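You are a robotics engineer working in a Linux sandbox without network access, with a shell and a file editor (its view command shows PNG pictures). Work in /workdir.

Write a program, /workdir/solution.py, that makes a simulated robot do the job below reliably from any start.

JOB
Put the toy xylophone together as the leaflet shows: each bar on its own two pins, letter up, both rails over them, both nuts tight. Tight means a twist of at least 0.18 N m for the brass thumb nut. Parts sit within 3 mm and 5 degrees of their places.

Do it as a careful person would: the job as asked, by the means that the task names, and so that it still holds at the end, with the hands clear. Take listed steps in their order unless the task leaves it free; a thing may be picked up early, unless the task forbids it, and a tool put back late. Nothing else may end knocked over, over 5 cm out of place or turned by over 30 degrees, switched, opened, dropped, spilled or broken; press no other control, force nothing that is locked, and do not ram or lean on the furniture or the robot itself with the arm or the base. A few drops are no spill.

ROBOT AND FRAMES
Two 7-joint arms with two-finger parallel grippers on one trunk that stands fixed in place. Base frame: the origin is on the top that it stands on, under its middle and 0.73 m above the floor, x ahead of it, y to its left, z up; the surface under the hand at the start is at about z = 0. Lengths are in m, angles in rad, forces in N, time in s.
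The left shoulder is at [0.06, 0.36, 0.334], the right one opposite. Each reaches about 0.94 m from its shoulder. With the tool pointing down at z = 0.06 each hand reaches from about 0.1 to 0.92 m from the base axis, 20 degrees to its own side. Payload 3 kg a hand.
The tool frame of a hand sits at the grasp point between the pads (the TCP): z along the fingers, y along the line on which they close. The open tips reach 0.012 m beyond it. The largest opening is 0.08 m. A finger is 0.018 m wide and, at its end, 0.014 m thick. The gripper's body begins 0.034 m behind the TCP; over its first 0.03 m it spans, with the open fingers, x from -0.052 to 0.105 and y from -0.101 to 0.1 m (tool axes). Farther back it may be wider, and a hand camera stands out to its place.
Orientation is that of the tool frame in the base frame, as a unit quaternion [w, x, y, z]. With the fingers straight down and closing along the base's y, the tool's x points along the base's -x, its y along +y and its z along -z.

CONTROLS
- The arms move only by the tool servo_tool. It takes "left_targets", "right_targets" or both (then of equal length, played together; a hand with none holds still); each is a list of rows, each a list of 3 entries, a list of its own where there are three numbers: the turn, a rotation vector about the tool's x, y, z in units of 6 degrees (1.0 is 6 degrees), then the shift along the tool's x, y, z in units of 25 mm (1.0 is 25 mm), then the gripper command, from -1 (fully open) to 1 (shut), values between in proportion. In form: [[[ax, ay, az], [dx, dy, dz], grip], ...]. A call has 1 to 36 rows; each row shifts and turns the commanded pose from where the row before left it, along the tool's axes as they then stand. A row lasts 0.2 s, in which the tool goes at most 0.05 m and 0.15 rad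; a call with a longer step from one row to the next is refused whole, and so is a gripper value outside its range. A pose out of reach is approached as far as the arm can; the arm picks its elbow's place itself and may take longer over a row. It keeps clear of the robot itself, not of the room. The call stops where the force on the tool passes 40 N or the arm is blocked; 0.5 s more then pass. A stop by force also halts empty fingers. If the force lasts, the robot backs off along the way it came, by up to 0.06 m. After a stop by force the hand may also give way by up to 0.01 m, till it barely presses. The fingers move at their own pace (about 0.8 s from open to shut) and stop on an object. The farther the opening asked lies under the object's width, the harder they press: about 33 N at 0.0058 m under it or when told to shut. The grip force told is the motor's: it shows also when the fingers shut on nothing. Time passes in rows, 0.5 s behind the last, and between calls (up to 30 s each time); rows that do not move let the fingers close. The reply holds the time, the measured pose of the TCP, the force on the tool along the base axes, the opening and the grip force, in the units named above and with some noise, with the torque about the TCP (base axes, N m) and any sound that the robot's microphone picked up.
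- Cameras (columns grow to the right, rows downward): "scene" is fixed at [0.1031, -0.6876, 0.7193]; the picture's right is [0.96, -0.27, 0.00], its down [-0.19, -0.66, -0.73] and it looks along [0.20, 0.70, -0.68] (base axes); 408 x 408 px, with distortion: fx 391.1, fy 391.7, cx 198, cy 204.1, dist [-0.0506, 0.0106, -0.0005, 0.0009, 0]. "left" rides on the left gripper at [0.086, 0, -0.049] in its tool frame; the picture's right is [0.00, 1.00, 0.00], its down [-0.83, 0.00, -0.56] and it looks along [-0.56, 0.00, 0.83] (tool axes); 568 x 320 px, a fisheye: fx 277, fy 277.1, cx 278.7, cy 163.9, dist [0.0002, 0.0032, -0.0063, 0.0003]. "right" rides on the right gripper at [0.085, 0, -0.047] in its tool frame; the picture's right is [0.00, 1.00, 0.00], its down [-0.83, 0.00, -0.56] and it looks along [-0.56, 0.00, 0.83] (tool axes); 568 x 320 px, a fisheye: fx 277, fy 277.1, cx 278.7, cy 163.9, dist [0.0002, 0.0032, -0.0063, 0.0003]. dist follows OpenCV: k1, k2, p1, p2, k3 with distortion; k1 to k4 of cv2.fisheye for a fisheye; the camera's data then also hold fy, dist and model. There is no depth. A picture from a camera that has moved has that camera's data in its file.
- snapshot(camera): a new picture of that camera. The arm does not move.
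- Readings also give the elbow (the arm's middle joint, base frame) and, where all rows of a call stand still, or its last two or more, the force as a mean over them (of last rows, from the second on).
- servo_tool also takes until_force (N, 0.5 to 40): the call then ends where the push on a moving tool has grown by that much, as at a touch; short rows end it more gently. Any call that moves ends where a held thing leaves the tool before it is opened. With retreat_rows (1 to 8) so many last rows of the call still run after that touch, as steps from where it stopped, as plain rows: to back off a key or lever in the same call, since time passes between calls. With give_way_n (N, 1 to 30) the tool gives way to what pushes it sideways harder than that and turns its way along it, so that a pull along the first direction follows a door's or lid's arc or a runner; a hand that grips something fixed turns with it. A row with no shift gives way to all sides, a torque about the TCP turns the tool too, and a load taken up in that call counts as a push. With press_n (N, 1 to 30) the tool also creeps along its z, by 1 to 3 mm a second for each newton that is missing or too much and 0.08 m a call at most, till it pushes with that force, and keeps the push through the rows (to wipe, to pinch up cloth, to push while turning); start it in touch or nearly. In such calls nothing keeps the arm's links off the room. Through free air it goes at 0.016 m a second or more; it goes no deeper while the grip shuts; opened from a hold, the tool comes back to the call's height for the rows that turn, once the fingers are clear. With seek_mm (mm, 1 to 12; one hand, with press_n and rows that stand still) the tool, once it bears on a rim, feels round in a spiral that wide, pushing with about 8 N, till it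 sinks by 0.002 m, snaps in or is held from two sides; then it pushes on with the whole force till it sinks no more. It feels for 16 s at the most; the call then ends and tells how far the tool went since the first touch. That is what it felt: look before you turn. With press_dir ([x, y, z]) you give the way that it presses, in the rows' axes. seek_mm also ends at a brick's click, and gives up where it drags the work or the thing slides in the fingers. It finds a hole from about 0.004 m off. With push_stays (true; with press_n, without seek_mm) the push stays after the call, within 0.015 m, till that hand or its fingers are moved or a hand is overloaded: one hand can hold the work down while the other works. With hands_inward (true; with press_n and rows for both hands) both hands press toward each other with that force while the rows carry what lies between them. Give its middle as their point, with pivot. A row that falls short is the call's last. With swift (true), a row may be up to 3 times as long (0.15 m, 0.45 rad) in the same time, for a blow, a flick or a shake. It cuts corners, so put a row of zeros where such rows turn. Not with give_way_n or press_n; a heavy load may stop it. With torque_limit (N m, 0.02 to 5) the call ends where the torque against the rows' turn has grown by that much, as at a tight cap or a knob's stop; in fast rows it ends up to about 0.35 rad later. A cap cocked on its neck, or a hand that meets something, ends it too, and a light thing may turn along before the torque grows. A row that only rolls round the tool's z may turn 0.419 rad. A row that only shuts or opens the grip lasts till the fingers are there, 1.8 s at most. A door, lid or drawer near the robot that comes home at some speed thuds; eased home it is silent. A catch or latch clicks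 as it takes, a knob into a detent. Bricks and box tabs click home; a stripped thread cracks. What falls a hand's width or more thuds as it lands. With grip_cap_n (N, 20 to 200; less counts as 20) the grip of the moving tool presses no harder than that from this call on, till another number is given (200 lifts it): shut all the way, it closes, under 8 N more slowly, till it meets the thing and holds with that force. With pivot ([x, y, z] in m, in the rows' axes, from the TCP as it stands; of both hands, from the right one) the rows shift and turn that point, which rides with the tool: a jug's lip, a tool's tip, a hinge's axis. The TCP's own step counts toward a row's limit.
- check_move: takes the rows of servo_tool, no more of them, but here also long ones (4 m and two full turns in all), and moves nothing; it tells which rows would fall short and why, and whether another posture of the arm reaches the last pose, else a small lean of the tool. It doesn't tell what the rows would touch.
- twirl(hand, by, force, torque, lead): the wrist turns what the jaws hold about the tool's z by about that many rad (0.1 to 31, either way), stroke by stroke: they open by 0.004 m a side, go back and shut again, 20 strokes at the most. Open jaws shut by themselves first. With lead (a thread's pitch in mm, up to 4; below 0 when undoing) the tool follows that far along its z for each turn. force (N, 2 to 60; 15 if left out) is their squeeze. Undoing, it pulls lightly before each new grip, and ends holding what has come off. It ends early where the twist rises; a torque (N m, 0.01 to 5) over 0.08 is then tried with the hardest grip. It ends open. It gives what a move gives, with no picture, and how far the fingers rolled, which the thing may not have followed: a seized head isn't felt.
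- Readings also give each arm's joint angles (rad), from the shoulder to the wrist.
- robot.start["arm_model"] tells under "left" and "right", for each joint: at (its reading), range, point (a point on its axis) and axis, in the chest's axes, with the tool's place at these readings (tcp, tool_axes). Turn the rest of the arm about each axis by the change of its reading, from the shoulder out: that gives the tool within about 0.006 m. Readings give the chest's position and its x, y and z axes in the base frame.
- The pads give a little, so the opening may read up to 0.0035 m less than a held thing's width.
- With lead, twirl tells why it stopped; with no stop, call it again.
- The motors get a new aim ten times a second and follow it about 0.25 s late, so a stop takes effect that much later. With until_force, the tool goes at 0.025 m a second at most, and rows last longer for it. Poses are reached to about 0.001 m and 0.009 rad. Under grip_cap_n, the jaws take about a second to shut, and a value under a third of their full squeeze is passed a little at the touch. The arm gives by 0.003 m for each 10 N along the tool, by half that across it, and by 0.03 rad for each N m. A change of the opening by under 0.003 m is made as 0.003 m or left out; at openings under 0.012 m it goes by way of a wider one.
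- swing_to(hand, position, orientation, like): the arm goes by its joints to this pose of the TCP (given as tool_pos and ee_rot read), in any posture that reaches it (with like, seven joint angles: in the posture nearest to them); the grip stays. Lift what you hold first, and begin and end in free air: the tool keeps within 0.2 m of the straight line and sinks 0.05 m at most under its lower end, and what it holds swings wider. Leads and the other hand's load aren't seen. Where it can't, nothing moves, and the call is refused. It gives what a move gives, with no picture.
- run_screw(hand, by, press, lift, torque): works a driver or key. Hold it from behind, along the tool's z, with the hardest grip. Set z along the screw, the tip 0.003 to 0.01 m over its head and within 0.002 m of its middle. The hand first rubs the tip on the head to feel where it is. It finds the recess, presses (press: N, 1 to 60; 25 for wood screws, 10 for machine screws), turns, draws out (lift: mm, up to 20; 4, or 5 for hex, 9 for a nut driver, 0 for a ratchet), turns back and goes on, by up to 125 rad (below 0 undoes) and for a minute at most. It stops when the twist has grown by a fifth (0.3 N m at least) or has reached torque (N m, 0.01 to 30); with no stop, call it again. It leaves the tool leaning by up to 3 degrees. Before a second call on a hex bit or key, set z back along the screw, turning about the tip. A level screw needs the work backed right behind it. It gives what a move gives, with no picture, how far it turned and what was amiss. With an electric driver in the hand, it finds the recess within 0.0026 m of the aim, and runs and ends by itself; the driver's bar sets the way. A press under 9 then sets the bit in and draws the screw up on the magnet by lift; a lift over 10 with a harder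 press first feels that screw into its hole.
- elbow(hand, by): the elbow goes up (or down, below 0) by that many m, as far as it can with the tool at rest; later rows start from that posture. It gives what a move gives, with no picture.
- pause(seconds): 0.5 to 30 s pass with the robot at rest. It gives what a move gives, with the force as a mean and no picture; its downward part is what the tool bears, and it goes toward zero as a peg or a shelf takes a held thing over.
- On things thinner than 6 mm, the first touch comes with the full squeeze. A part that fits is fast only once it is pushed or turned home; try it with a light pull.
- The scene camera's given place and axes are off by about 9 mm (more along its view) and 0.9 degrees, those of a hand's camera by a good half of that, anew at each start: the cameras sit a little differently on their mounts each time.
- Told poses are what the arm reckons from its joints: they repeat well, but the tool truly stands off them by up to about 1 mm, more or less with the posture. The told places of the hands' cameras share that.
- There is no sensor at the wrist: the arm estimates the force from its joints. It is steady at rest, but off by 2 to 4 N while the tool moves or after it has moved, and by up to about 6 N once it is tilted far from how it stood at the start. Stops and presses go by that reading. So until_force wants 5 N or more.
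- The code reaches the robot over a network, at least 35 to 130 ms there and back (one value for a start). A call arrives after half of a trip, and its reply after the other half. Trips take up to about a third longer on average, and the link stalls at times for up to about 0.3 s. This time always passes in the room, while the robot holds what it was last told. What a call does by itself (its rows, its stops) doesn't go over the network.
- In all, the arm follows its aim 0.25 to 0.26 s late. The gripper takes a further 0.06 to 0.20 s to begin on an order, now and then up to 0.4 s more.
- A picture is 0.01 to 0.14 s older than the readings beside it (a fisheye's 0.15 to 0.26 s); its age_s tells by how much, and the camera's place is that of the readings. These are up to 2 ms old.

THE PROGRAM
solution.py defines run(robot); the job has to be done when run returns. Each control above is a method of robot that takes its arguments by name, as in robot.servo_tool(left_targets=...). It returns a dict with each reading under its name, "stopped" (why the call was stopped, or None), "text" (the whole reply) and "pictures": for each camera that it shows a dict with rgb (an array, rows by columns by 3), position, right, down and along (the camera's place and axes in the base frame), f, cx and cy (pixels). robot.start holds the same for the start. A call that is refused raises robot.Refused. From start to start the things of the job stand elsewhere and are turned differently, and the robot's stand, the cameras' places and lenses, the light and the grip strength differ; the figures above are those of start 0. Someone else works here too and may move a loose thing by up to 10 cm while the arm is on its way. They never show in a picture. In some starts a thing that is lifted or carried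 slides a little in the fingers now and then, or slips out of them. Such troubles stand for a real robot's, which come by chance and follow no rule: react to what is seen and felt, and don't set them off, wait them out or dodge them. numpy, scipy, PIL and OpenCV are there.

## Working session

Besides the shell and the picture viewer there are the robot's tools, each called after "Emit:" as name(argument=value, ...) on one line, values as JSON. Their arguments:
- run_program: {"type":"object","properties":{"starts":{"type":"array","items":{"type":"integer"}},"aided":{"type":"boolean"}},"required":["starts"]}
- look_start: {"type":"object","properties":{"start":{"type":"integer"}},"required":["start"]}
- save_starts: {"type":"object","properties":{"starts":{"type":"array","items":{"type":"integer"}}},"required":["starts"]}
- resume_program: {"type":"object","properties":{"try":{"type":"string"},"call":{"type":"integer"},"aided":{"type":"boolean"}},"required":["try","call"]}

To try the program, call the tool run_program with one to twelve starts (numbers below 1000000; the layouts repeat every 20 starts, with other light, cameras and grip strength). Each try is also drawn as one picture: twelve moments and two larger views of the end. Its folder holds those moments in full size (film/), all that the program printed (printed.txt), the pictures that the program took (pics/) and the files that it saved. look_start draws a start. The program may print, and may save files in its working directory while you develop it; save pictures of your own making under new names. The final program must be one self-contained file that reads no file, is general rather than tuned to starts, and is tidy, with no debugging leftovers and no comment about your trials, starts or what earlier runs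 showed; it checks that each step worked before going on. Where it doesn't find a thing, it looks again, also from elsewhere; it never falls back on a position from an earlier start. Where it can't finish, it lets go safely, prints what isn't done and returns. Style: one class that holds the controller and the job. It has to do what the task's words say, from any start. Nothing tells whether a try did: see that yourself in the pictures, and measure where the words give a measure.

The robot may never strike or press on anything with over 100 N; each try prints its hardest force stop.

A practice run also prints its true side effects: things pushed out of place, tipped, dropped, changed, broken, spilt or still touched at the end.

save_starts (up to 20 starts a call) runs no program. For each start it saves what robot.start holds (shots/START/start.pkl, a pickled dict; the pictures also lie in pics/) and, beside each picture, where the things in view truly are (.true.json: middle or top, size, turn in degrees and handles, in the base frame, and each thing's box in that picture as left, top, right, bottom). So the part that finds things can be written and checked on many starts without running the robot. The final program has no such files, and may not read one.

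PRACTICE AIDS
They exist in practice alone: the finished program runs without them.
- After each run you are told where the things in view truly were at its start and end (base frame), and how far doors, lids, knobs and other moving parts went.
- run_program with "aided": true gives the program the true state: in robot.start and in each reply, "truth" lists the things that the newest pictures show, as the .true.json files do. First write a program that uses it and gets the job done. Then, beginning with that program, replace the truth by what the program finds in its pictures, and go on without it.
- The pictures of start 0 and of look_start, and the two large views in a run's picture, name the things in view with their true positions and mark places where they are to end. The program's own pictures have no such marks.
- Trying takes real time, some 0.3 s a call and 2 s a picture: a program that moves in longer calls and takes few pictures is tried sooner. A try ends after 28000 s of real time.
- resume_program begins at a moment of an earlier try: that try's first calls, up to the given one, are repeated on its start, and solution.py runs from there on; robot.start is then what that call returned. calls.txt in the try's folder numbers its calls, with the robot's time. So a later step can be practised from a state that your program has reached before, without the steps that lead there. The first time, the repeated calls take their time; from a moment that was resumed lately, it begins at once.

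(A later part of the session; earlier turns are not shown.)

View /workdir/runs/002_start7/pics/000_scene.png

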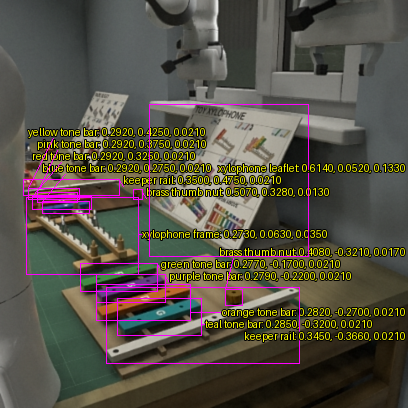

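```bash
cd /workdir; python3 -c "
import pickle,numpy as np,cv2
for s in range(20):
    d=pickle.load(open(f'shots/{s}/start.pkl','rb'))
    for c in ['left','right','scene']:
        p=d['pictures'][c]
        if c=='scene':
            print(s,c,p['f'],p['fy'],p['cx'],p['cy'],p['dist'],p['model']); continue
        from scipy.spatial.transform import Rotation as R
        q=d[c+'_ee_rot']; Rt=R.from_quat(q[1:]+q[:1]).as_matrix()
        print(s,c,p['f'],p['fy'],p['cx'],p['cy'],p['dist'],p['model'],np.round(Rt.T@(p['position']-d[c+'_tool_pos']),4),np.round(Rt.T@p['along'],3),np.round(Rt.T@p['right'],3))
    print(d['left_opening'],d['left_joint angles'],d['right_joint angles'])
"
```

```text
0 left 277.0 277.1 278.7 163.9 [ 0.0002  0.0032 -0.0063  0.0003] fisheye [ 0.0858  0.0004 -0.0496] [-0.563 -0.001  0.826] [0.    1.    0.001]
0 right 277.0 277.1 278.7 163.9 [ 0.0002  0.0032 -0.0063  0.0003] fisheye [ 0.0851 -0.     -0.0473] [-0.563 -0.001  0.827] [0.001 1.    0.002]
0 scene 391.1 391.7 198.0 204.1 [-0.0506  0.0106 -0.0005  0.0009  0.    ] radial
0.08 [0.267, 0.136, 0.082, 1.89, -0.01, 1.114, 0.353] [0.052, -0.428, 0.218, 2.51, 0.103, 1.056, 0.197]
1 left 277.0 277.1 278.7 163.9 [ 0.0002  0.0032 -0.0063  0.0003] fisheye [ 0.0866  0.0001 -0.0494] [-0.563 -0.002  0.826] [0.    1.    0.002]
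1 right 277.0 277.1 278.7 163.9 [ 0.0002  0.0032 -0.0063  0.0003] fisheye [ 0.0863 -0.0002 -0.0489] [-0.562 -0.001  0.827] [-0.001  1.     0.001]
1 scene 416.0 416.7 198.0 204.1 [-0.0506  0.0106 -0.0005  0.0009  0.    ] radial
0.08 [0.452, 0.134, 0.094, 1.965, -0.014, 1.042, 0.552] [-0.286, -0.34, 0.007, 2.435, 0.002, 1.047, -0.283]
2 left 277.0 277.1 278.7 163.9 [ 0.0002  0.0032 -0.0063  0.0003] fisheye [ 0.0863  0.0009 -0.0494] [-0.563 -0.001  0.826] [-0.     1.     0.001]
2 right 277.0 277.1 278.7 163.9 [ 0.0002  0.0032 -0.0063  0.0003] fisheye [ 0.0863  0.     -0.0488] [-0.562 -0.001  0.827] [-0.001  1.     0.001]
2 scene 405.3 406.0 198.0 204.1 [-0.0506  0.0106 -0.0005  0.0009  0.    ] radial
0.0801 [0.394, 0.227, 0.073, 1.796, -0.019, 1.119, 0.476] [-0.173, -0.136, 0.014, 2.332, 0.002, 0.946, -0.161]
3 left 277.0 277.1 278.7 163.9 [ 0.0002  0.0032 -0.0063  0.0003] fisheye [ 0.0866 -0.0006 -0.0494] [-0.562  0.     0.827] [-0.001  1.    -0.001]
3 right 277.0 277.1 278.7 163.9 [ 0.0002  0.0032 -0.0063  0.0003] fisheye [ 0.0858 -0.0002 -0.0486] [-0.562  0.001  0.827] [-0.     1.    -0.001]
3 scene 428.8 429.5 198.0 204.1 [-0.0506  0.0106 -0.0005  0.0009  0.    ] radial
0.0801 [0.44, 0.517, 0.04, 1.484, -0.021, 1.141, 0.483] [0.005, -0.4, 0.063, 2.505, 0.028, 1.033, 0.047]
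4 left 277.0 277.1 278.7 163.9 [ 0.0002  0.0032 -0.0063  0.0003] fisheye [ 0.0863  0.0007 -0.0497] [-0.563 -0.     0.827] [0. 1. 0.]
4 right 277.0 277.1 278.7 163.9 [ 0.0002  0.0032 -0.0063  0.0003] fisheye [ 0.0863 -0.0001 -0.0489] [-0.564 -0.001  0.826] [-0.     1.     0.001]
4 scene 411.3 412.0 198.0 204.1 [-0.0506  0.0106 -0.0005  0.0009  0.    ] radial
0.0801 [0.283, 0.052, 0.07, 2.1, -0.003, 0.99, 0.356] [-0.044, -0.475, 0.016, 2.571, 0.005, 1.045, -0.035]
5 left 277.0 277.1 278.7 163.9 [ 0.0002  0.0032 -0.0063  0.0003] fisheye [ 0.0853 -0.0004 -0.0493] [-0.562  0.001  0.827] [ 0.001  1.    -0.   ]
5 right 277.0 277.1 278.7 163.9 [ 0.0002  0.0032 -0.0063  0.0003] fisheye [ 0.0855  0.0002 -0.0491] [-0.562  0.002  0.827] [ 0.003  1.    -0.   ]
5 scene 184.3 184.6 198.0 204.1 [-0.0506  0.0106 -0.0005  0.0009  0.    ] radial
0.08 [0.538, 0.054, 0.086, 2.019, -0.005, 1.068, 0.627] [-0.113, -0.565, 0.031, 2.71, 0.021, 0.995, -0.098]
6 left 277.0 277.1 278.7 163.9 [ 0.0002  0.0032 -0.0063  0.0003] fisheye [ 0.0862  0.0008 -0.0494] [-0.563  0.001  0.827] [ 0.     1.    -0.001]
6 right 277.0 277.1 278.7 163.9 [ 0.0002  0.0032 -0.0063  0.0003] fisheye [ 0.0861 -0.0001 -0.0491] [-0.563  0.002  0.827] [ 0.001  1.    -0.001]
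6 scene 375.0 375.6 198.0 204.1 [-0.0506  0.0106 -0.0005  0.0009  0.    ] radial
0.0799 [0.539, 0.133, -0.021, 2.079, 0.003, 0.93, 0.515] [0.07, -0.272, 0.075, 2.546, 0.026, 0.867, 0.126]
7 left 277.0 277.1 278.7 163.9 [ 0.0002  0.0032 -0.0063  0.0003] fisheye [ 0.0856  0.0009 -0.0494] [-0.562 -0.002  0.827] [0.001 1.    0.002]
7 right 277.0 277.1 278.7 163.9 [ 0.0002  0.0032 -0.0063  0.0003] fisheye [ 0.0863  0.0005 -0.0488] [-0.562 -0.002  0.827] [0.001 1.    0.003]
7 scene 441.7 442.5 198.0 204.1 [-0.0506  0.0106 -0.0005  0.0009  0.    ] radial
0.0799 [0.162, 0.215, 0.089, 1.883, -0.021, 1.044, 0.26] [0.072, -0.005, 0.017, 2.009, 0.0, 1.14, 0.089]
8 left 277.0 277.1 278.7 163.9 [ 0.0002  0.0032 -0.0063  0.0003] fisheye [ 0.0859 -0.0002 -0.0494] [-0.562 -0.002  0.827] [-0.001  1.     0.001]
8 right 277.0 277.1 278.7 163.9 [ 0.0002  0.0032 -0.0063  0.0003] fisheye [ 0.0857 -0.0001 -0.0489] [-0.563 -0.002  0.827] [-0.002  1.     0.001]
8 scene 374.9 375.5 198.0 204.1 [-0.0506  0.0106 -0.0005  0.0009  0.    ] radial
0.0799 [0.335, 0.164, 0.103, 1.887, -0.019, 1.091, 0.445] [-0.187, -0.18, 0.016, 2.464, 0.002, 0.864, -0.176]
9 left 277.0 277.1 278.7 163.9 [ 0.0002  0.0032 -0.0063  0.0003] fisheye [ 0.0866  0.0001 -0.0494] [-0.562  0.002  0.827] [ 0.001  1.    -0.002]
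9 right 277.0 277.1 278.7 163.9 [ 0.0002  0.0032 -0.0063  0.0003] fisheye [ 0.0861 -0.0001 -0.0488] [-0.563  0.001  0.827] [-0.001  1.    -0.001]
9 scene 374.0 374.6 198.0 204.1 [-0.0506  0.0106 -0.0005  0.0009  0.    ] radial
0.08 [0.571, 0.117, -0.073, 2.114, 0.01, 0.911, 0.49] [-0.04, -0.11, 0.01, 2.215, 0.002, 1.037, -0.031]
10 left 277.0 277.1 278.7 163.9 [ 0.0002  0.0032 -0.0063  0.0003] fisheye [ 0.0859  0.0001 -0.0492] [-0.562  0.     0.827] [0.001 1.    0.   ]
10 right 277.0 277.1 278.7 163.9 [ 0.0002  0.0032 -0.0063  0.0003] fisheye [ 0.0859  0.0001 -0.0489] [-0.562  0.     0.827] [0. 1. 0.]
10 scene 526.8 527.7 198.0 204.1 [-0.0506  0.0106 -0.0005  0.0009  0.    ] radial
0.0799 [0.492, 0.042, 0.087, 2.066, -0.003, 1.033, 0.581] [0.026, -0.262, 0.023, 2.564, 0.007, 0.841, 0.045]
11 left 277.0 277.1 278.7 163.9 [ 0.0002  0.0032 -0.0063  0.0003] fisheye [ 0.0864 -0.0008 -0.0493] [-0.562  0.001  0.827] [ 0.002  1.    -0.   ]
11 right 277.0 277.1 278.7 163.9 [ 0.0002  0.0032 -0.0063  0.0003] fisheye [ 0.0857 -0.0003 -0.0488] [-0.563  0.001  0.826] [ 0.001  1.    -0.001]
11 scene 418.0 418.7 198.0 204.1 [-0.0506  0.0106 -0.0005  0.0009  0.    ] radial
0.08 [0.393, 0.185, 0.07, 1.826, -0.014, 1.133, 0.464] [0.051, -0.744, -0.058, 2.669, -0.044, 1.218, 0.024]
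12 left 277.0 277.1 278.7 163.9 [ 0.0002  0.0032 -0.0063  0.0003] fisheye [ 0.0869 -0.0003 -0.0494] [-0.562  0.001  0.827] [ 0.001  1.    -0.001]
12 right 277.0 277.1 278.7 163.9 [ 0.0002  0.0032 -0.0063  0.0003] fisheye [ 0.0861 -0.0001 -0.0489] [-0.563  0.     0.827] [0.001 1.    0.   ]
12 scene 400.1 400.8 198.0 204.1 [-0.0506  0.0106 -0.0005  0.0009  0.    ] radial
0.08 [0.588, -0.037, 0.077, 2.07, 0.003, 1.107, 0.663] [-0.215, -0.344, -0.01, 2.368, -0.005, 1.122, -0.225]
13 left 277.0 277.1 278.7 163.9 [ 0.0002  0.0032 -0.0063  0.0003] fisheye [ 0.0864  0.0007 -0.0495] [-0.562 -0.002  0.827] [-0.001  1.     0.001]
13 right 277.0 277.1 278.7 163.9 [ 0.0002  0.0032 -0.0063  0.0003] fisheye [ 0.0864 -0.0002 -0.0489] [-0.563 -0.     0.827] [0.    1.    0.001]
13 scene 412.6 413.3 198.0 204.1 [-0.0506  0.0106 -0.0005  0.0009  0.    ] radial
0.08 [0.403, 0.061, 0.127, 1.934, -0.009, 1.147, 0.534] [0.003, -0.225, 0.003, 2.276, 0.0, 1.091, 0.005]
14 left 277.0 277.1 278.7 163.9 [ 0.0002  0.0032 -0.0063  0.0003] fisheye [ 0.0865 -0.0003 -0.0494] [-0.564 -0.001  0.826] [-0.     1.     0.001]
14 right 277.0 277.1 278.7 163.9 [ 0.0002  0.0032 -0.0063  0.0003] fisheye [ 0.0861 -0.0002 -0.0487] [-0.563 -0.001  0.826] [-0.001  1.     0.001]
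14 scene 417.2 417.9 198.0 204.1 [-0.0506  0.0106 -0.0005  0.0009  0.    ] radial
0.0799 [0.459, 0.192, 0.066, 1.901, -0.014, 1.049, 0.532] [0.042, -0.447, 0.079, 2.686, 0.042, 0.901, 0.087]
15 left 277.0 277.1 278.7 163.9 [ 0.0002  0.0032 -0.0063  0.0003] fisheye [ 0.0866  0.0001 -0.0494] [-0.563  0.001  0.827] [-0.001  1.    -0.001]
15 right 277.0 277.1 278.7 163.9 [ 0.0002  0.0032 -0.0063  0.0003] fisheye [ 0.0863 -0.0004 -0.049 ] [-0.563  0.001  0.827] [-0.001  1.    -0.002]
15 scene 380.5 381.1 198.0 204.1 [-0.0506  0.0106 -0.0005  0.0009  0.    ] radial
0.0799 [0.386, 0.012, 0.119, 1.979, -0.002, 1.15, 0.504] [0.038, -0.065, -0.003, 2.161, 0.0, 1.045, 0.035]
16 left 277.0 277.1 278.7 163.9 [ 0.0002  0.0032 -0.0063  0.0003] fisheye [ 0.0855  0.0005 -0.0495] [-0.562 -0.     0.827] [-0.001  1.    -0.   ]
16 right 277.0 277.1 278.7 163.9 [ 0.0002  0.0032 -0.0063  0.0003] fisheye [ 0.0861  0.0006 -0.0487] [-0.563 -0.     0.827] [-0.001  1.    -0.   ]
16 scene 420.9 421.6 198.0 204.1 [-0.0506  0.0106 -0.0005  0.0009  0.    ] radial
0.0799 [0.503, 0.124, 0.077, 1.943, -0.01, 1.075, 0.583] [-0.075, -0.155, -0.003, 2.271, 0.0, 1.026, -0.079]
17 left 277.0 277.1 278.7 163.9 [ 0.0002  0.0032 -0.0063  0.0003] fisheye [ 0.0867  0.0003 -0.0496] [-0.562  0.001  0.828] [ 0.001  1.    -0.   ]
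17 right 277.0 277.1 278.7 163.9 [ 0.0002  0.0032 -0.0063  0.0003] fisheye [ 0.0861 -0.0004 -0.0487] [-0.562 -0.001  0.827] [-0.001  1.     0.   ]
17 scene 376.4 377.1 198.0 204.1 [-0.0506  0.0106 -0.0005  0.0009  0.    ] radial
0.0799 [0.581, 0.185, -0.028, 2.023, 0.007, 0.934, 0.55] [-0.021, -0.475, 0.017, 2.569, 0.007, 1.047, -0.009]
18 left 277.0 277.1 278.7 163.9 [ 0.0002  0.0032 -0.0063  0.0003] fisheye [ 0.0864  0.0007 -0.0493] [-0.562 -0.001  0.827] [-0.  1.  0.]
18 right 277.0 277.1 278.7 163.9 [ 0.0002  0.0032 -0.0063  0.0003] fisheye [ 0.0863  0.0002 -0.0489] [-0.561 -0.001  0.828] [-0.     1.     0.001]
18 scene 467.3 468.1 198.0 204.1 [-0.0506  0.0106 -0.0005  0.0009  0.    ] radial
0.08 [0.255, 0.262, 0.126, 1.716, -0.035, 1.168, 0.391] [-0.166, -0.365, -0.002, 2.532, 0.0, 0.974, -0.168]
19 left 277.0 277.1 278.7 163.9 [ 0.0002  0.0032 -0.0063  0.0003] fisheye [ 0.0863  0.0002 -0.0493] [-0.563  0.003  0.827] [ 0.001  1.    -0.003]
19 right 277.0 277.1 278.7 163.9 [ 0.0002  0.0032 -0.0063  0.0003] fisheye [ 0.0861  0.0001 -0.0487] [-0.562  0.002  0.827] [-0.     1.    -0.002]
19 scene 401.5 402.2 198.0 204.1 [-0.0506  0.0106 -0.0005  0.0009  0.    ] radial
0.0801 [0.632, 0.075, -0.175, 2.182, 0.017, 0.888, 0.447] [-0.019, -0.086, 0.003, 2.11, 0.0, 1.117, -0.016]
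```

```bash
mkdir -p /workdir/dev && cd /workdir && cat > dev/base.py <<'EOF'
import numpy as np, cv2, pickle
from scipy.spatial.transform import Rotation as Rot

def quat_R(q): return Rot.from_quat([q[1],q[2],q[3],q[0]]).as_matrix()
def Rz(a): return Rot.from_rotvec([0,0,a]).as_matrix()
def Ry(a): return Rot.from_rotvec([0,a,0]).as_matrix()
def Rx(a): return Rot.from_rotvec([a,0,0]).as_matrix()
DOWN=np.diag([-1.,1,-1])
def down(yaw=0,pitch=0): return Rz(np.radians(yaw))@Ry(np.radians(pitch))@DOWN
CAM=np.array([0.086,0,-0.049])
class B:
    def __init__(s,robot):
        s.r=robot; s.last=robot.start; s.grip={'left':-1.,'right':-1.}; s.log=[]
    def pose(s,h): return np.array(s.last[h+'_tool_pos']),quat_R(s.last[h+'_ee_rot'])
    def rows(s,h,p,R,g,step=0.04,astep=0.14):
        p0,R0=s.pose(h); p=np.array(p,float)
        w=Rot.from_matrix(R0.T@R).as_rotvec()
        n=int(max(1,np.ceil(np.linalg.norm(p-p0)/step),np.ceil(np.linalg.norm(w)/astep)))
        out=[];Rc=R0
        for i in range(n):
            out.append([list(np.degrees(w/n)/6),list(Rc.T@(p-p0)/n/0.025),g])
            Rc=Rc@Rot.from_rotvec(w/n).as_matrix()
        return out
    def move(s,h,p,R,g=None,step=0.04,still=0,**kw):
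        if g is not None: s.grip[h]=g
        rows=s.rows(h,p,R,s.grip[h],step)+[[[0,0,0],[0,0,0],s.grip[h]]]*still
        for i in range(0,len(rows),36):
            s.last=s.r.servo_tool(**{h+'_targets':rows[i:i+36]},**kw)
            if s.last['stopped']: print('stopped',s.last['stopped']); break
        pp,RR=s.pose(h)
        print(h,'t',s.last['time'],'goal',np.round(p,4),'err',np.round((pp-p)*1000,1),np.round(np.degrees(Rot.from_matrix(RR@R.T).as_rotvec()),2),'F',s.last[h+'_wrist_force'],'op',s.last[h+'_opening'],list(s.last.get('pictures',{})))
        return s.last
    def snap(s,c,tag=''):
        r=s.r.snapshot(camera=c); s.last={**s.last,**r}
        s.log.append((tag,c,r)); return r
    def save(s): pickle.dump(s.log,open('log.pkl','wb'))
EOF
cat > dev/e1.py <<'EOF'
def run(robot):
    b=B(robot)
    T={t['name']+(' L' if t['centre'][1]>0 else ' R'):t for t in robot.start['truth']['things']} if isinstance(robot.start['truth'],dict) else {t['name']+(' L' if t['centre'][1]>0 else ' R'):t for t in robot.start['truth']}
    print(robot.start['truth'])
    r=b.move('right',[0.40,-0.35,0.3],down())
    print(r['text']); print(r.keys())
    r=b.snap('right'); print(r['text']); print(r.keys())
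    b.move('left',[0.42,0.05,0.34],down())
    # leaflet
    for y in (0.18,0.045,-0.09):
        for x,z in ((0.52,0.27),(0.48,0.19),(0.44,0.11)):
            b.move('left',[x,y,z],down(0,-22),still=1); b.snap('left',f'leaf')
        b.move('left',[0.44,y,0.25],down(0,-22))
    b.move('left',[0.35,0.03,0.25],down()); b.snap('left','frame')
    b.move('left',[0.25,0.03,0.2],down(0,25),still=1); b.snap('left','frame')
    b.move('left',[0.25,0.03,0.14],down(-90,0),still=1); b.snap('left','frame')
    b.move('left',[0.25,0.08,0.10],down(-90,0),still=1); b.snap('left','frame')
    b.move('left',[0.19,0.08,0.10],down(-90,0),still=1); b.snap('left','frame')
    b.move('left',[0.35,0.08,0.10],down(-90,0),still=1); b.snap('left','frame')
    b.move('left',[0.27,0.11,0.09],down(-90,-25),still=1); b.snap('left','frame')
    b.move('left',[0.27,0.11,0.2],down(-90,0),still=1)
    b.move('right',[0.30,-0.26,0.2],down(),still=1); b.snap('right','parts')
    b.move('right',[0.30,-0.26,0.08],down(),still=1); b.snap('right','parts')
    b.move('right',[0.47,-0.284,0.06],down(),still=1); b.snap('right','parts')
    b.move('right',[0.35,-0.365,0.06],down(),still=1); b.snap('right','parts')
    b.move('left',[0.30,0.35,0.2],down(),still=1); b.snap('left','parts')
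    b.move('left',[0.44,0.306,0.06],down(),still=1); b.snap('left','parts')
    b.save()
EOF
cat dev/base.py dev/e1.py > solution.py
```

```text
(no output)
```

Emit:
run_program(starts=[0], aided=true)

```text
start 0: the program ran to its end; ended at 46 s after 51 calls; force stops 0; side effects: none; picture: runs/003_start0/film.png
truly, at the start (base frame, m): xylophone frame middle [0.266, 0.02, 0.035], turned 6.0 degrees; blue tone bar middle [0.293, 0.275, 0.021], turned -90.0 degrees; red tone bar middle [0.293, 0.325, 0.021], turned -90.0 degrees; pink tone bar middle [0.293, 0.375, 0.021], turned -90.0 degrees; yellow tone bar middle [0.293, 0.425, 0.021], turned -90.0 degrees; keeper rail middle [0.35, 0.475, 0.021], turned 0.0 degrees; green tone bar middle [0.287, -0.162, 0.021], turned -94.0 degrees; purple tone bar middle [0.284, -0.212, 0.021], turned -94.0 degrees; orange tone bar middle [0.281, -0.262, 0.021], turned -94.0 degrees; teal tone bar middle [0.278, -0.312, 0.021], turned -94.0 degrees; keeper rail middle [0.332, -0.365, 0.021], turned -4.0 degrees; brass thumb nut middle [0.453, 0.306, 0.017], turned 60.0 degrees; brass thumb nut middle [0.496, -0.284, 0.009], turned 113.0 degrees; xylophone leaflet middle [0.615, 0.043, 0.133], turned -89.0 degrees; pale parts board middle [0.333, -0.265, 0.01], turned -94.0 degrees; window sash middle [0.852, 0.007, 0.685], turned to 0.0 degrees (shut 0.0, open 80.0)
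truly, at the end (base frame, m): xylophone frame middle [0.266, 0.02, 0.035], turned 6.0 degrees; blue tone bar middle [0.293, 0.275, 0.021], turned -90.0 degrees; red tone bar middle [0.293, 0.325, 0.021], turned -90.0 degrees; pink tone bar middle [0.293, 0.375, 0.021], turned -90.0 degrees; yellow tone bar middle [0.293, 0.425, 0.021], turned -90.0 degrees; keeper rail middle [0.35, 0.475, 0.021], turned 0.0 degrees; green tone bar middle [0.287, -0.162, 0.021], turned -94.0 degrees; purple tone bar middle [0.284, -0.212, 0.021], turned -94.0 degrees; orange tone bar middle [0.281, -0.262, 0.021], turned -94.0 degrees; teal tone bar middle [0.278, -0.312, 0.021], turned -94.0 degrees; keeper rail middle [0.332, -0.365, 0.021], turned -4.0 degrees; brass thumb nut middle [0.453, 0.306, 0.017], turned 60.0 degrees; brass thumb nut middle [0.496, -0.284, 0.009], turned 113.0 degrees; pale parts board middle [0.333, -0.265, 0.01], turned -94.0 degrees; dark parts board middle [0.345, 0.375, 0.01], turned -90.0 degrees; xylophone leaflet middle [0.615, 0.043, 0.133], turned -89.0 degrees
truly, parts that move: window sash turns from 0 (shut) to 80 (open) degrees: 0 at the start, 0 to 0 on the way, 0 at the end
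] F [-0.3, -1.4, 1.1] op 0.08 []
left t 10.1 goal [0.44 0.18 0.25] err [ 1.2 -0.7 -0.3] [0.09 0.1  0.13] F [-1.2, -1.6, 0.9] op 0.08 []
left t 11.8 goal [0.52  0.045 0.27 ] err [-0.3 -0.7 -0.3] [0.11 0.21 0.02] F [-1.3, -0.7, 1.2] op 0.08 []
left t 13.2 goal [0.48  0.045 0.19 ] err [ 0.   0.5 -0.2] [0.09 0.1  0.13] F [1.4, -0.8, 1.2] op 0.08 []
left t 14.6 goal [0.44  0.045 0.11 ] err [ 0.8  0.1 -0.2] [ 0.07  0.1  -0.34] F [-0.3, -1.2, 1.1] op 0.08 []
left t 16.1 goal [0.44  0.045 0.25 ] err [-1.6 -0.3  0.1] [0.  0.1 0. ] F [-0.7, -0.7, 0.1] op 0.08 []
left t 18.4 goal [ 0.52 -0.09  0.27] err [0.2 1.  1.3] [ 0.   -0.01  0.  ] F [-1.1, 0.0, -0.3] op 0.08 []
left t 19.8 goal [ 0.48 -0.09  0.19] err [-0.4 -0.6 -0.3] [-0.13 -0.37  0.09] F [-0.1, -0.7, 1.0] op 0.08 []
left t 21.2 goal [ 0.44 -0.09  0.11] err [0.  0.3 0.1] [-0.02  0.1   0.11] F [-0.1, -1.6, 0.5] op 0.08 []
left t 22.6 goal [ 0.44 -0.09  0.25] err [0.4 0.6 0. ] [-0.11  0.1  -0.02] F [-0.3, -0.2, -0.2] op 0.08 []
left t 24.0 goal [0.35 0.03 0.25] err [ 0.  -1.2  0. ] [-0.23  0.   -0.11] F [-0.2, -1.1, 1.2] op 0.08 []
left t 25.6 goal [0.25 0.03 0.2 ] err [-0.1  0.2  0.4] [ 0.11 -0.04 -0.02] F [-0.6, -0.3, 2.3] op 0.08 []
left t 28.9 goal [0.25 0.03 0.14] err [-0.2  0.5 -0.1] [0.08 0.08 0.08] F [-0.1, 0.1, 2.7] op 0.08 []
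left t 30.1 goal [0.25 0.08 0.1 ] err [ 0.  -0.1  0.1] [0.08 0.08 0.16] F [-2.0, 0.1, 1.8] op 0.08 []
left t 31.3 goal [0.19 0.08 0.1 ] err [ 0.9  0.7 -0.9] [ 0.08 -0.24 -0.32] F [-0.4, 0.9, 1.5] op 0.08 []
left t 32.9 goal [0.35 0.08 0.1 ] err [-0.1 -0.2 -0.2] [0.16 0.   0.16] F [-1.9, -0.9, 0.9] op 0.08 []
left t 34.8 goal [0.27 0.11 0.09] err [-0.7  0.7  0.3] [-0.24 -0.08  0.02] F [-0.5, -2.4, 1.4] op 0.08 []
left t 36.6 goal [0.27 0.11 0.2 ] err [0.3 0.2 0. ] [ 0.08  0.41 -0.16] F [0.3, -1.7, 0.4] op 0.08 []
right t 38.9 goal [ 0.3  -0.26  0.2 ] err [ 0.4 -0.2  0.3] [0.   0.   0.11] F [0.6, 1.2, -1.7] op 0.08 []
right t 40.2 goal [ 0.3  -0.26  0.08] err [ 0.1  0.4 39.7] [ 0.11  0.   -0.34] F [-1.0, 1.1, -1.0] op 0.08 []
right t 41.5 goal [ 0.47  -0.284  0.06 ] err [-135.7   18.8   47. ] [ 0.11  0.   -0.34] F [-0.3, 1.7, -0.1] op 0.08 []
right t 42.4 goal [ 0.35  -0.365  0.06 ] err [-15.9  99.9  47. ] [ 0.11  0.   -0.34] F [-0.4, 1.6, -0.1] op 0.08 []
left t 44.8 goal [0.3  0.35 0.2 ] err [ -9.  -78.1  -0.3] [ -0.12  -0.12 -28.96] F [-0.2, -0.7, 0.8] op 0.08 []
left t 45.6 goal [0.44  0.306 0.06 ] err [-149.1  -34.1  139.7] [  0.    -0.23 -28.96] F [-0.4, -0.4, 0.8] op 0.08 []
```

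```bash
cd /workdir; ls runs/003_start0 runs/003_start0/pics | head -90; cut -c1-600 runs/003_start0/printed.txt | head -60; tail -22 runs/003_start0/printed.txt; tail -14 runs/003_start0/calls.txt | cut -c1-300
```

```text
runs/003_start0:
calls.txt
film
film.png
log.pkl
pics
printed.txt
solution.py

runs/003_start0/pics:
000_left.json
000_left.png
000_right.json
000_right.png
000_scene.json
000_scene.png
002_right.json
002_right.png
005_left.json
005_left.png
008_left.json
008_left.png
010_left.json
010_left.png
014_left.json
014_left.png
016_left.json
016_left.png
018_left.json
018_left.png
022_left.json
022_left.png
024_left.json
024_left.png
026_left.json
026_left.png
030_left.json
030_left.png
032_left.json
032_left.png
034_left.json
034_left.png
037_left.json
037_left.png
039_left.json
039_left.png
041_left.json
041_left.png
043_left.json
043_left.png
047_right.json
047_right.png
049_right.json
049_right.png
051_right.json
051_right.png
054_right.json
054_right.png
056_left.json
056_left.png
058_left.json
058_left.png
[{'name': 'xylophone frame', 'centre': [0.266, 0.02, 0.035], 'size': [0.313, 0.16, 0.069], 'yaw': 6.0, 'tilt': 0, 'foot_top_z': [0.0, 0.069]}, {'name': 'blue tone bar', 'centre': [0.293, 0.275, 0.021], 'size': [0.024, 0.115, 0.009], 'yaw': -90.0, 'tilt': 0, 'foot_top_z': [0.016, 0.025]}, {'name': 'red tone bar', 'centre': [0.293, 0.325, 0.021], 'size': [0.024, 0.151, 0.009], 'yaw': -90.0, 'tilt': 0, 'foot_top_z': [0.016, 0.025]}, {'name': 'pink tone bar', 'centre': [0.293, 0.375, 0.021], 'size': [0.024, 0.101, 0.009], 'yaw': -90.0, 'tilt': 0, 'foot_top_z': [0.016, 0.025]}, {'name': 'yellow ton
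right t 1.4 goal [ 0.4  -0.35  0.3 ] err [-0.4 -0.6  0.1] [0.23 0.   0.23] F [-2.1, 0.7, 0.3] op 0.08 []
time: 1.4
left_tool_pos: [0.6187, 0.159, 0.334]
left_ee_rot: [0.0, 0.0, 1.0, -0.001]
left_wrist_force: [-0.5, -2.0, -1.0]
left_wrist_torque: [0.17, -0.06, 0.01]
left_opening: 0.08
left_grasp_force: 0.1
left_joint angles: [0.267, 0.136, 0.082, 1.89, -0.01, 1.114, 0.353]
left_elbow: [0.178, 0.3209, 0.6358]
right_tool_pos: [0.3996, -0.3506, 0.3001]
right_ee_rot: [0.0, -0.002, 1.0, 0.002]
right_wrist_force: [-2.1, 0.7, 0.3]
right_wrist_torque: [-0.12, -0.27, -0.03]
right_opening: 0.08
right_grasp_force: 0.1
right_joint angles: [-0.028, -0.627, 0.054, 2.749, 0.04, 1.019, -0.009]
right_elbow: [-0.0581, -0.3519, 0.638]
right joints allow a turn about the tool's z of: [2.967, -4.538]
chest position: [0.0001, -0.0001, 0.3339]
chest axes: [[1.0, -0.0001, 0.0], [0.0001, 1.0, 0.0], [0.0, 0.0, 1.0]]
dict_keys(['stopped', 'text', 'time', 'left_tool_pos', 'left_ee_rot', 'left_wrist_force', 'left_wrist_torque', 'left_opening', 'left_grasp_force', 'left_joint angles', 'left_elbow', 'right_tool_pos', 'right_ee_rot', 'right_wrist_force', 'right_wrist_torque', 'right_opening', 'right_grasp_force', 'right_joint angles', 'right_elbow', "right joints allow a turn about the tool's z of", 'chest position', 'chest axes', 'truth', 'pictures'])
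taken
dict_keys(['stopped', 'text', 'taken', 'truth', 'pictures'])
left t 3.2 goal [0.42 0.05 0.34] err [0.3 0.1 0.4] [-0.11 -0.23  0.  ] F [-0.4, -0.3, 2.1] op 0.08 []
left t 4.9 goal [0.52 0.18 0.27] err [ 0.2 -0.3  0.2] [ 0.16  0.32 -0.2 ] F [0.3, -0.6, -0.6] op 0.08 []
left t 6.4 goal [0.48 0.18 0.19] err [-0.5  0.  -0.2] [ 0.07 -0.26  0.25] F [0.0, -0.5, 0.6] op 0.08 []
left t 7.8 goal [0.44 0.18 0.11] err [ 0.1  0.4 -0.2] [-0.23 -0.15 -0.04] F [-0.3, -1.4, 1.1] op 0.08 []
left t 10.1 goal [0.44 0.18 0.25] err [ 1.2 -0.7 -0.3] [0.09 0.1  0.13] F [-1.2, -1.6, 0.9] op 0.08 []
left t 11.8 goal [0.52  0.045 0.27 ] err [-0.3 -0.7 -0.3] [0.11 0.21 0.02] F [-1.3, -0.7, 1.2] op 0.08 []
left t 13.2 goal [0.48  0.045 0.19 ] err [ 0.   0.5 -0.2] [0.09 0.1  0.13] F [1.4, -0.8, 1.2] op 0.08 []
left t 14.6 goal [0.44  0.045 0.11 ] err [ 0.8  0.1 -0.2] [ 0.07  0.1  -0.34] F [-0.3, -1.2, 1.1] op 0.08 []
left t 16.1 goal [0.44  0.045 0.25 ] err [-1.6 -0.3  0.1] [0.  0.1 0. ] F [-0.7, -0.7, 0.1] op 0.08 []
left t 18.4 goal [ 0.52 -0.09  0.27] err [0.2 1.  1.3] [ 0.   -0.01  0.  ] F [-1.1, 0.0, -0.3] op 0.08 []
left t 19.8 goal [ 0.48 -0.09  0.19] err [-0.4 -0.6 -0.3] [-0.13 -0.37  0.09] F [-0.1, -0.7, 1.0] op 0.08 []
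left t 21.2 goal [ 0.44 -0.09  0.11] err [0.  0.3 0.1] [-0.02  0.1   0.11] F [-0.1, -1.6, 0.5] op 0.08 []
left t 22.6 goal [ 0.44 -0.09  0.25] err [0.4 0.6 0. ] [-0.11  0.1  -0.02] F [-0.3, -0.2, -0.2] op 0.08 []
left t 24.0 goal [0.35 0.03 0.25] err [ 0.  -1.2  0. ] [-0.23  0.   -0.11] F [-0.2, -1.1, 1.2] op 0.08 []
left t 25.6 goal [0.25 0.03 0.2 ] err [-0.1  0.2  0.4] [ 0.11 -0.04 -0.02] F [-0.6, -0.3, 2.3] op 0.08 []
left t 28.9 goal [0.25 0.03 0.14] err [-0.2  0.5 -0.1] [0.08 0.08 0.08] F [-0.1, 0.1, 2.7] op 0.08 []
left t 30.1 goal [0.25 0.08 0.1 ] err [ 0.  -0.1  0.1] [0.08 0.08 0.16] F [-2.0, 0.1, 1.8] op 0.08 []
left t 31.3 goal [0.19 0.08 0.1 ] err [ 0.9  0.7 -0.9] [ 0.08 -0.24 -0.32] F [-0.4, 0.9, 1.5] op 0.08 []
left t 32.9 goal [0.35 0.08 0.1 ] err [-0.1 -0.2 -0.2] [0.16 0.   0.16] F [-1.9, -0.9, 0.9] op 0.08 []
left t 34.8 goal [0.27 0.11 0.09] err [-0.7  0.7  0.3] [-0.24 -0.08  0.02] F [-0.5, -2.4, 1.4] op 0.08 []
left t 36.6 goal [0.27 0.11 0.2 ] err [0.3 0.2 0. ] [ 0.08  0.41 -0.16] F [0.3, -1.7, 0.4] op 0.08 []
right t 38.9 goal [ 0.3  -0.26  0.2 ] err [ 0.4 -0.2  0.3] [0.   0.   0.11] F [0.6, 1.2, -1.7] op 0.08 []
right t 40.2 goal [ 0.3  -0.26  0.08] err [ 0.1  0.4 39.7] [ 0.11  0.   -0.34] F [-1.0, 1.1, -1.0] op 0.08 []
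right t 41.5 goal [ 0.47  -0.284  0.06 ] err [-135.7   18.8   47. ] [ 0.11  0.   -0.34] F [-0.3, 1.7, -0.1] op 0.08 []
right t 42.4 goal [ 0.35  -0.365  0.06 ] err [-15.9  99.9  47. ] [ 0.11  0.   -0.34] F [-0.4, 1.6, -0.1] op 0.08 []
left t 44.8 goal [0.3  0.35 0.2 ] err [ -9.  -78.1  -0.3] [ -0.12  -0.12 -28.96] F [-0.2, -0.7, 0.8] op 0.08 []
left t 45.6 goal [0.44  0.306 0.06 ] err [-149.1  -34.1  139.7] [  0.    -0.23 -28.96] F [-0.4, -0.4, 0.8] op 0.08 []
left t 11.8 goal [0.52  0.045 0.27 ] err [-0.3 -0.7 -0.3] [0.11 0.21 0.02] F [-1.3, -0.7, 1.2] op 0.08 []
left t 13.2 goal [0.48  0.045 0.19 ] err [ 0.   0.5 -0.2] [0.09 0.1  0.13] F [1.4, -0.8, 1.2] op 0.08 []
left t 14.6 goal [0.44  0.045 0.11 ] err [ 0.8  0.1 -0.2] [ 0.07  0.1  -0.34] F [-0.3, -1.2, 1.1] op 0.08 []
left t 16.1 goal [0.44  0.045 0.25 ] err [-1.6 -0.3  0.1] [0.  0.1 0. ] F [-0.7, -0.7, 0.1] op 0.08 []
left t 18.4 goal [ 0.52 -0.09  0.27] err [0.2 1.  1.3] [ 0.   -0.01  0.  ] F [-1.1, 0.0, -0.3] op 0.08 []
left t 19.8 goal [ 0.48 -0.09  0.19] err [-0.4 -0.6 -0.3] [-0.13 -0.37  0.09] F [-0.1, -0.7, 1.0] op 0.08 []
left t 21.2 goal [ 0.44 -0.09  0.11] err [0.  0.3 0.1] [-0.02  0.1   0.11] F [-0.1, -1.6, 0.5] op 0.08 []
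left t 22.6 goal [ 0.44 -0.09  0.25] err [0.4 0.6 0. ] [-0.11  0.1  -0.02] F [-0.3, -0.2, -0.2] op 0.08 []
left t 24.0 goal [0.35 0.03 0.25] err [ 0.  -1.2  0. ] [-0.23  0.   -0.11] F [-0.2, -1.1, 1.2] op 0.08 []
left t 25.6 goal [0.25 0.03 0.2 ] err [-0.1  0.2  0.4] [ 0.11 -0.04 -0.02] F [-0.6, -0.3, 2.3] op 0.08 []
left t 28.9 goal [0.25 0.03 0.14] err [-0.2  0.5 -0.1] [0.08 0.08 0.08] F [-0.1, 0.1, 2.7] op 0.08 []
left t 30.1 goal [0.25 0.08 0.1 ] err [ 0.  -0.1  0.1] [0.08 0.08 0.16] F [-2.0, 0.1, 1.8] op 0.08 []
left t 31.3 goal [0.19 0.08 0.1 ] err [ 0.9  0.7 -0.9] [ 0.08 -0.24 -0.32] F [-0.4, 0.9, 1.5] op 0.08 []
left t 32.9 goal [0.35 0.08 0.1 ] err [-0.1 -0.2 -0.2] [0.16 0.   0.16] F [-1.9, -0.9, 0.9] op 0.08 []
left t 34.8 goal [0.27 0.11 0.09] err [-0.7  0.7  0.3] [-0.24 -0.08  0.02] F [-0.5, -2.4, 1.4] op 0.08 []
left t 36.6 goal [0.27 0.11 0.2 ] err [0.3 0.2 0. ] [ 0.08  0.41 -0.16] F [0.3, -1.7, 0.4] op 0.08 []
right t 38.9 goal [ 0.3  -0.26  0.2 ] err [ 0.4 -0.2  0.3] [0.   0.   0.11] F [0.6, 1.2, -1.7] op 0.08 []
right t 40.2 goal [ 0.3  -0.26  0.08] err [ 0.1  0.4 39.7] [ 0.11  0.   -0.34] F [-1.0, 1.1, -1.0] op 0.08 []
right t 41.5 goal [ 0.47  -0.284  0.06 ] err [-135.7   18.8   47. ] [ 0.11  0.   -0.34] F [-0.3, 1.7, -0.1] op 0.08 []
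right t 42.4 goal [ 0.35  -0.365  0.06 ] err [-15.9  99.9  47. ] [ 0.11  0.   -0.34] F [-0.4, 1.6, -0.1] op 0.08 []
left t 44.8 goal [0.3  0.35 0.2 ] err [ -9.  -78.1  -0.3] [ -0.12  -0.12 -28.96] F [-0.2, -0.7, 0.8] op 0.08 []
left t 45.6 goal [0.44  0.306 0.06 ] err [-149.1  -34.1  139.7] [  0.    -0.23 -28.96] F [-0.4, -0.4, 0.8] op 0.08 []
38 34.9 s snapshot
39 36.6 s servo_tool
40 38.9 s servo_tool
41 39.0 s snapshot
42 40.2 s servo_tool
43 40.2 s snapshot
44 41.5 s servo_tool
45 41.6 s snapshot
46 42.4 s servo_tool
47 42.4 s snapshot
48 44.8 s servo_tool
49 44.9 s snapshot
50 45.6 s servo_tool
51 45.7 s snapshot
```

View /workdir/runs/003_start0/film.png

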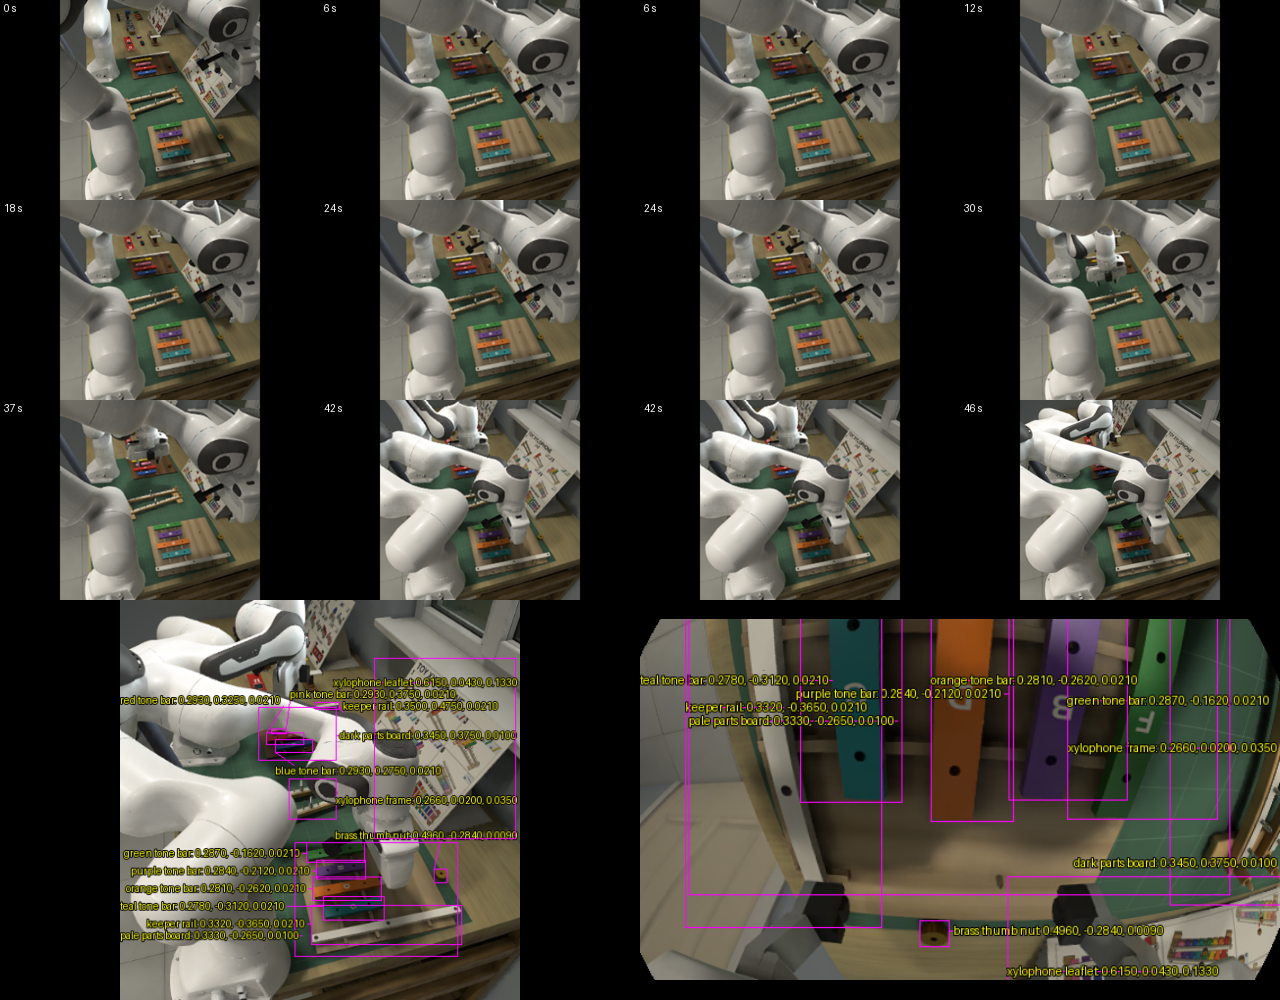

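```bash
cd /workdir; cat > dev/mont.py <<'EOF'
import sys,cv2,numpy as np
def mont(files,out,cols=3,scale=1.0,rot=False):
    ims=[]
    for f in files:
        im=cv2.imread(f) if isinstance(f,str) else f
        if rot: im=im[::-1,::-1].copy()
        im=cv2.resize(im,None,fx=scale,fy=scale,interpolation=cv2.INTER_CUBIC if scale>1 else cv2.INTER_AREA)
        if isinstance(f,str): cv2.putText(im,f.split('/')[-1],(4,14),0,0.45,(0,255,255),1)
        ims.append(im)
    H=max(i.shape[0] for i in ims);W=max(i.shape[1] for i in ims)
    ims=[cv2.copyMakeBorder(i,0,H-i.shape[0],0,W-i.shape[1],0) for i in ims]
    while len(ims)%cols: ims.append(np.zeros_like(ims[0]))
    cv2.imwrite(out,np.vstack([np.hstack(ims[i:i+cols]) for i in range(0,len(ims),cols)]))
if __name__=='__main__':
    mont(sys.argv[5:],sys.argv[1],int(sys.argv[2]),float(sys.argv[3]),sys.argv[4]=='1')
EOF
P=runs/003_start0/pics; python3 dev/mont.py /tmp/a.png 3 1 1 $P/{005,014,022,008,016,024,010,018,026}_left.png; python3 dev/mont.py /tmp/b.png 2 1.4 0 $P/{032,034,037,039,041,043}_left.png; python3 -c "
import pickle
L=pickle.load(open('runs/003_start0/log.pkl','rb'))
print(L[-3][2]['truth']); print(L[-3][2]['pictures']['right'].keys())"
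```

```text
[{'name': 'xylophone frame', 'centre': [0.266, 0.02, 0.035], 'size': [0.313, 0.16, 0.069], 'yaw': 6.0, 'tilt': 0, 'foot_top_z': [0.0, 0.069]}, {'name': 'blue tone bar', 'centre': [0.293, 0.275, 0.021], 'size': [0.024, 0.115, 0.009], 'yaw': -90.0, 'tilt': 0, 'foot_top_z': [0.016, 0.025]}, {'name': 'red tone bar', 'centre': [0.293, 0.325, 0.021], 'size': [0.024, 0.151, 0.009], 'yaw': -90.0, 'tilt': 0, 'foot_top_z': [0.016, 0.025]}, {'name': 'pink tone bar', 'centre': [0.293, 0.375, 0.021], 'size': [0.024, 0.101, 0.009], 'yaw': -90.0, 'tilt': 0, 'foot_top_z': [0.016, 0.025]}, {'name': 'yellow tone bar', 'centre': [0.293, 0.425, 0.021], 'size': [0.024, 0.137, 0.009], 'yaw': -90.0, 'tilt': 0, 'foot_top_z': [0.016, 0.025]}, {'name': 'keeper rail', 'centre': [0.35, 0.475, 0.021], 'size': [0.31, 0.016, 0.009], 'yaw': 0.0, 'tilt': 0, 'foot_top_z': [0.016, 0.025]}, {'name': 'green tone bar', 'centre': [0.287, -0.162, 0.021], 'size': [0.024, 0.13, 0.009], 'yaw': -94.0, 'tilt': 0, 'foot_top_z': [0.016, 0.025]}, {'name': 'purple tone bar', 'centre': [0.284, -0.212, 0.021], 'size': [0.024, 0.108, 0.009], 'yaw': -94.0, 'tilt': 0, 'foot_top_z': [0.016, 0.025]}, {'name': 'orange tone bar', 'centre': [0.281, -0.262, 0.021], 'size': [0.024, 0.144, 0.009], 'yaw': -94.0, 'tilt': 0, 'foot_top_z': [0.016, 0.025]}, {'name': 'teal tone bar', 'centre': [0.278, -0.312, 0.021], 'size': [0.024, 0.122, 0.009], 'yaw': -94.0, 'tilt': 0, 'foot_top_z': [0.016, 0.025]}, {'name': 'keeper rail', 'centre': [0.332, -0.365, 0.021], 'size': [0.31, 0.016, 0.009], 'yaw': -4.0, 'tilt': 0, 'foot_top_z': [0.016, 0.025]}, {'name': 'brass thumb nut', 'centre': [0.453, 0.306, 0.017], 'size': [0.026, 0.026, 0.018], 'yaw': 60.0, 'tilt': 0, 'foot_top_z': [0.008, 0.026]}, {'name': 'brass thumb nut', 'centre':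 [0.496, -0.284, 0.009], 'size': [0.026, 0.026, 0.018], 'yaw': 113.0, 'tilt': 0, 'foot_top_z': [0.0, 0.018]}, {'name': 'pale parts board', 'centre': [0.333, -0.265, 0.01], 'size': [0.25, 0.29, 0.019], 'yaw': -94.0, 'tilt': 0, 'foot_top_z': [0.0, 0.019]}, {'name': 'dark parts board', 'centre': [0.345, 0.375, 0.01], 'size': [0.25, 0.29, 0.019], 'yaw': -90.0, 'tilt': 0, 'foot_top_z': [0.0, 0.019]}, {'name': 'xylophone leaflet', 'centre': [0.615, 0.043, 0.133], 'size': [0.42, 0.193, 0.265], 'yaw': -89.0, 'tilt': 0, 'foot_top_z': [0.0, 0.265]}]
dict_keys(['position', 'right', 'down', 'along', 'f', 'cx', 'cy', 'fy', 'dist', 'model', 'age_s', 'rgb'])
```

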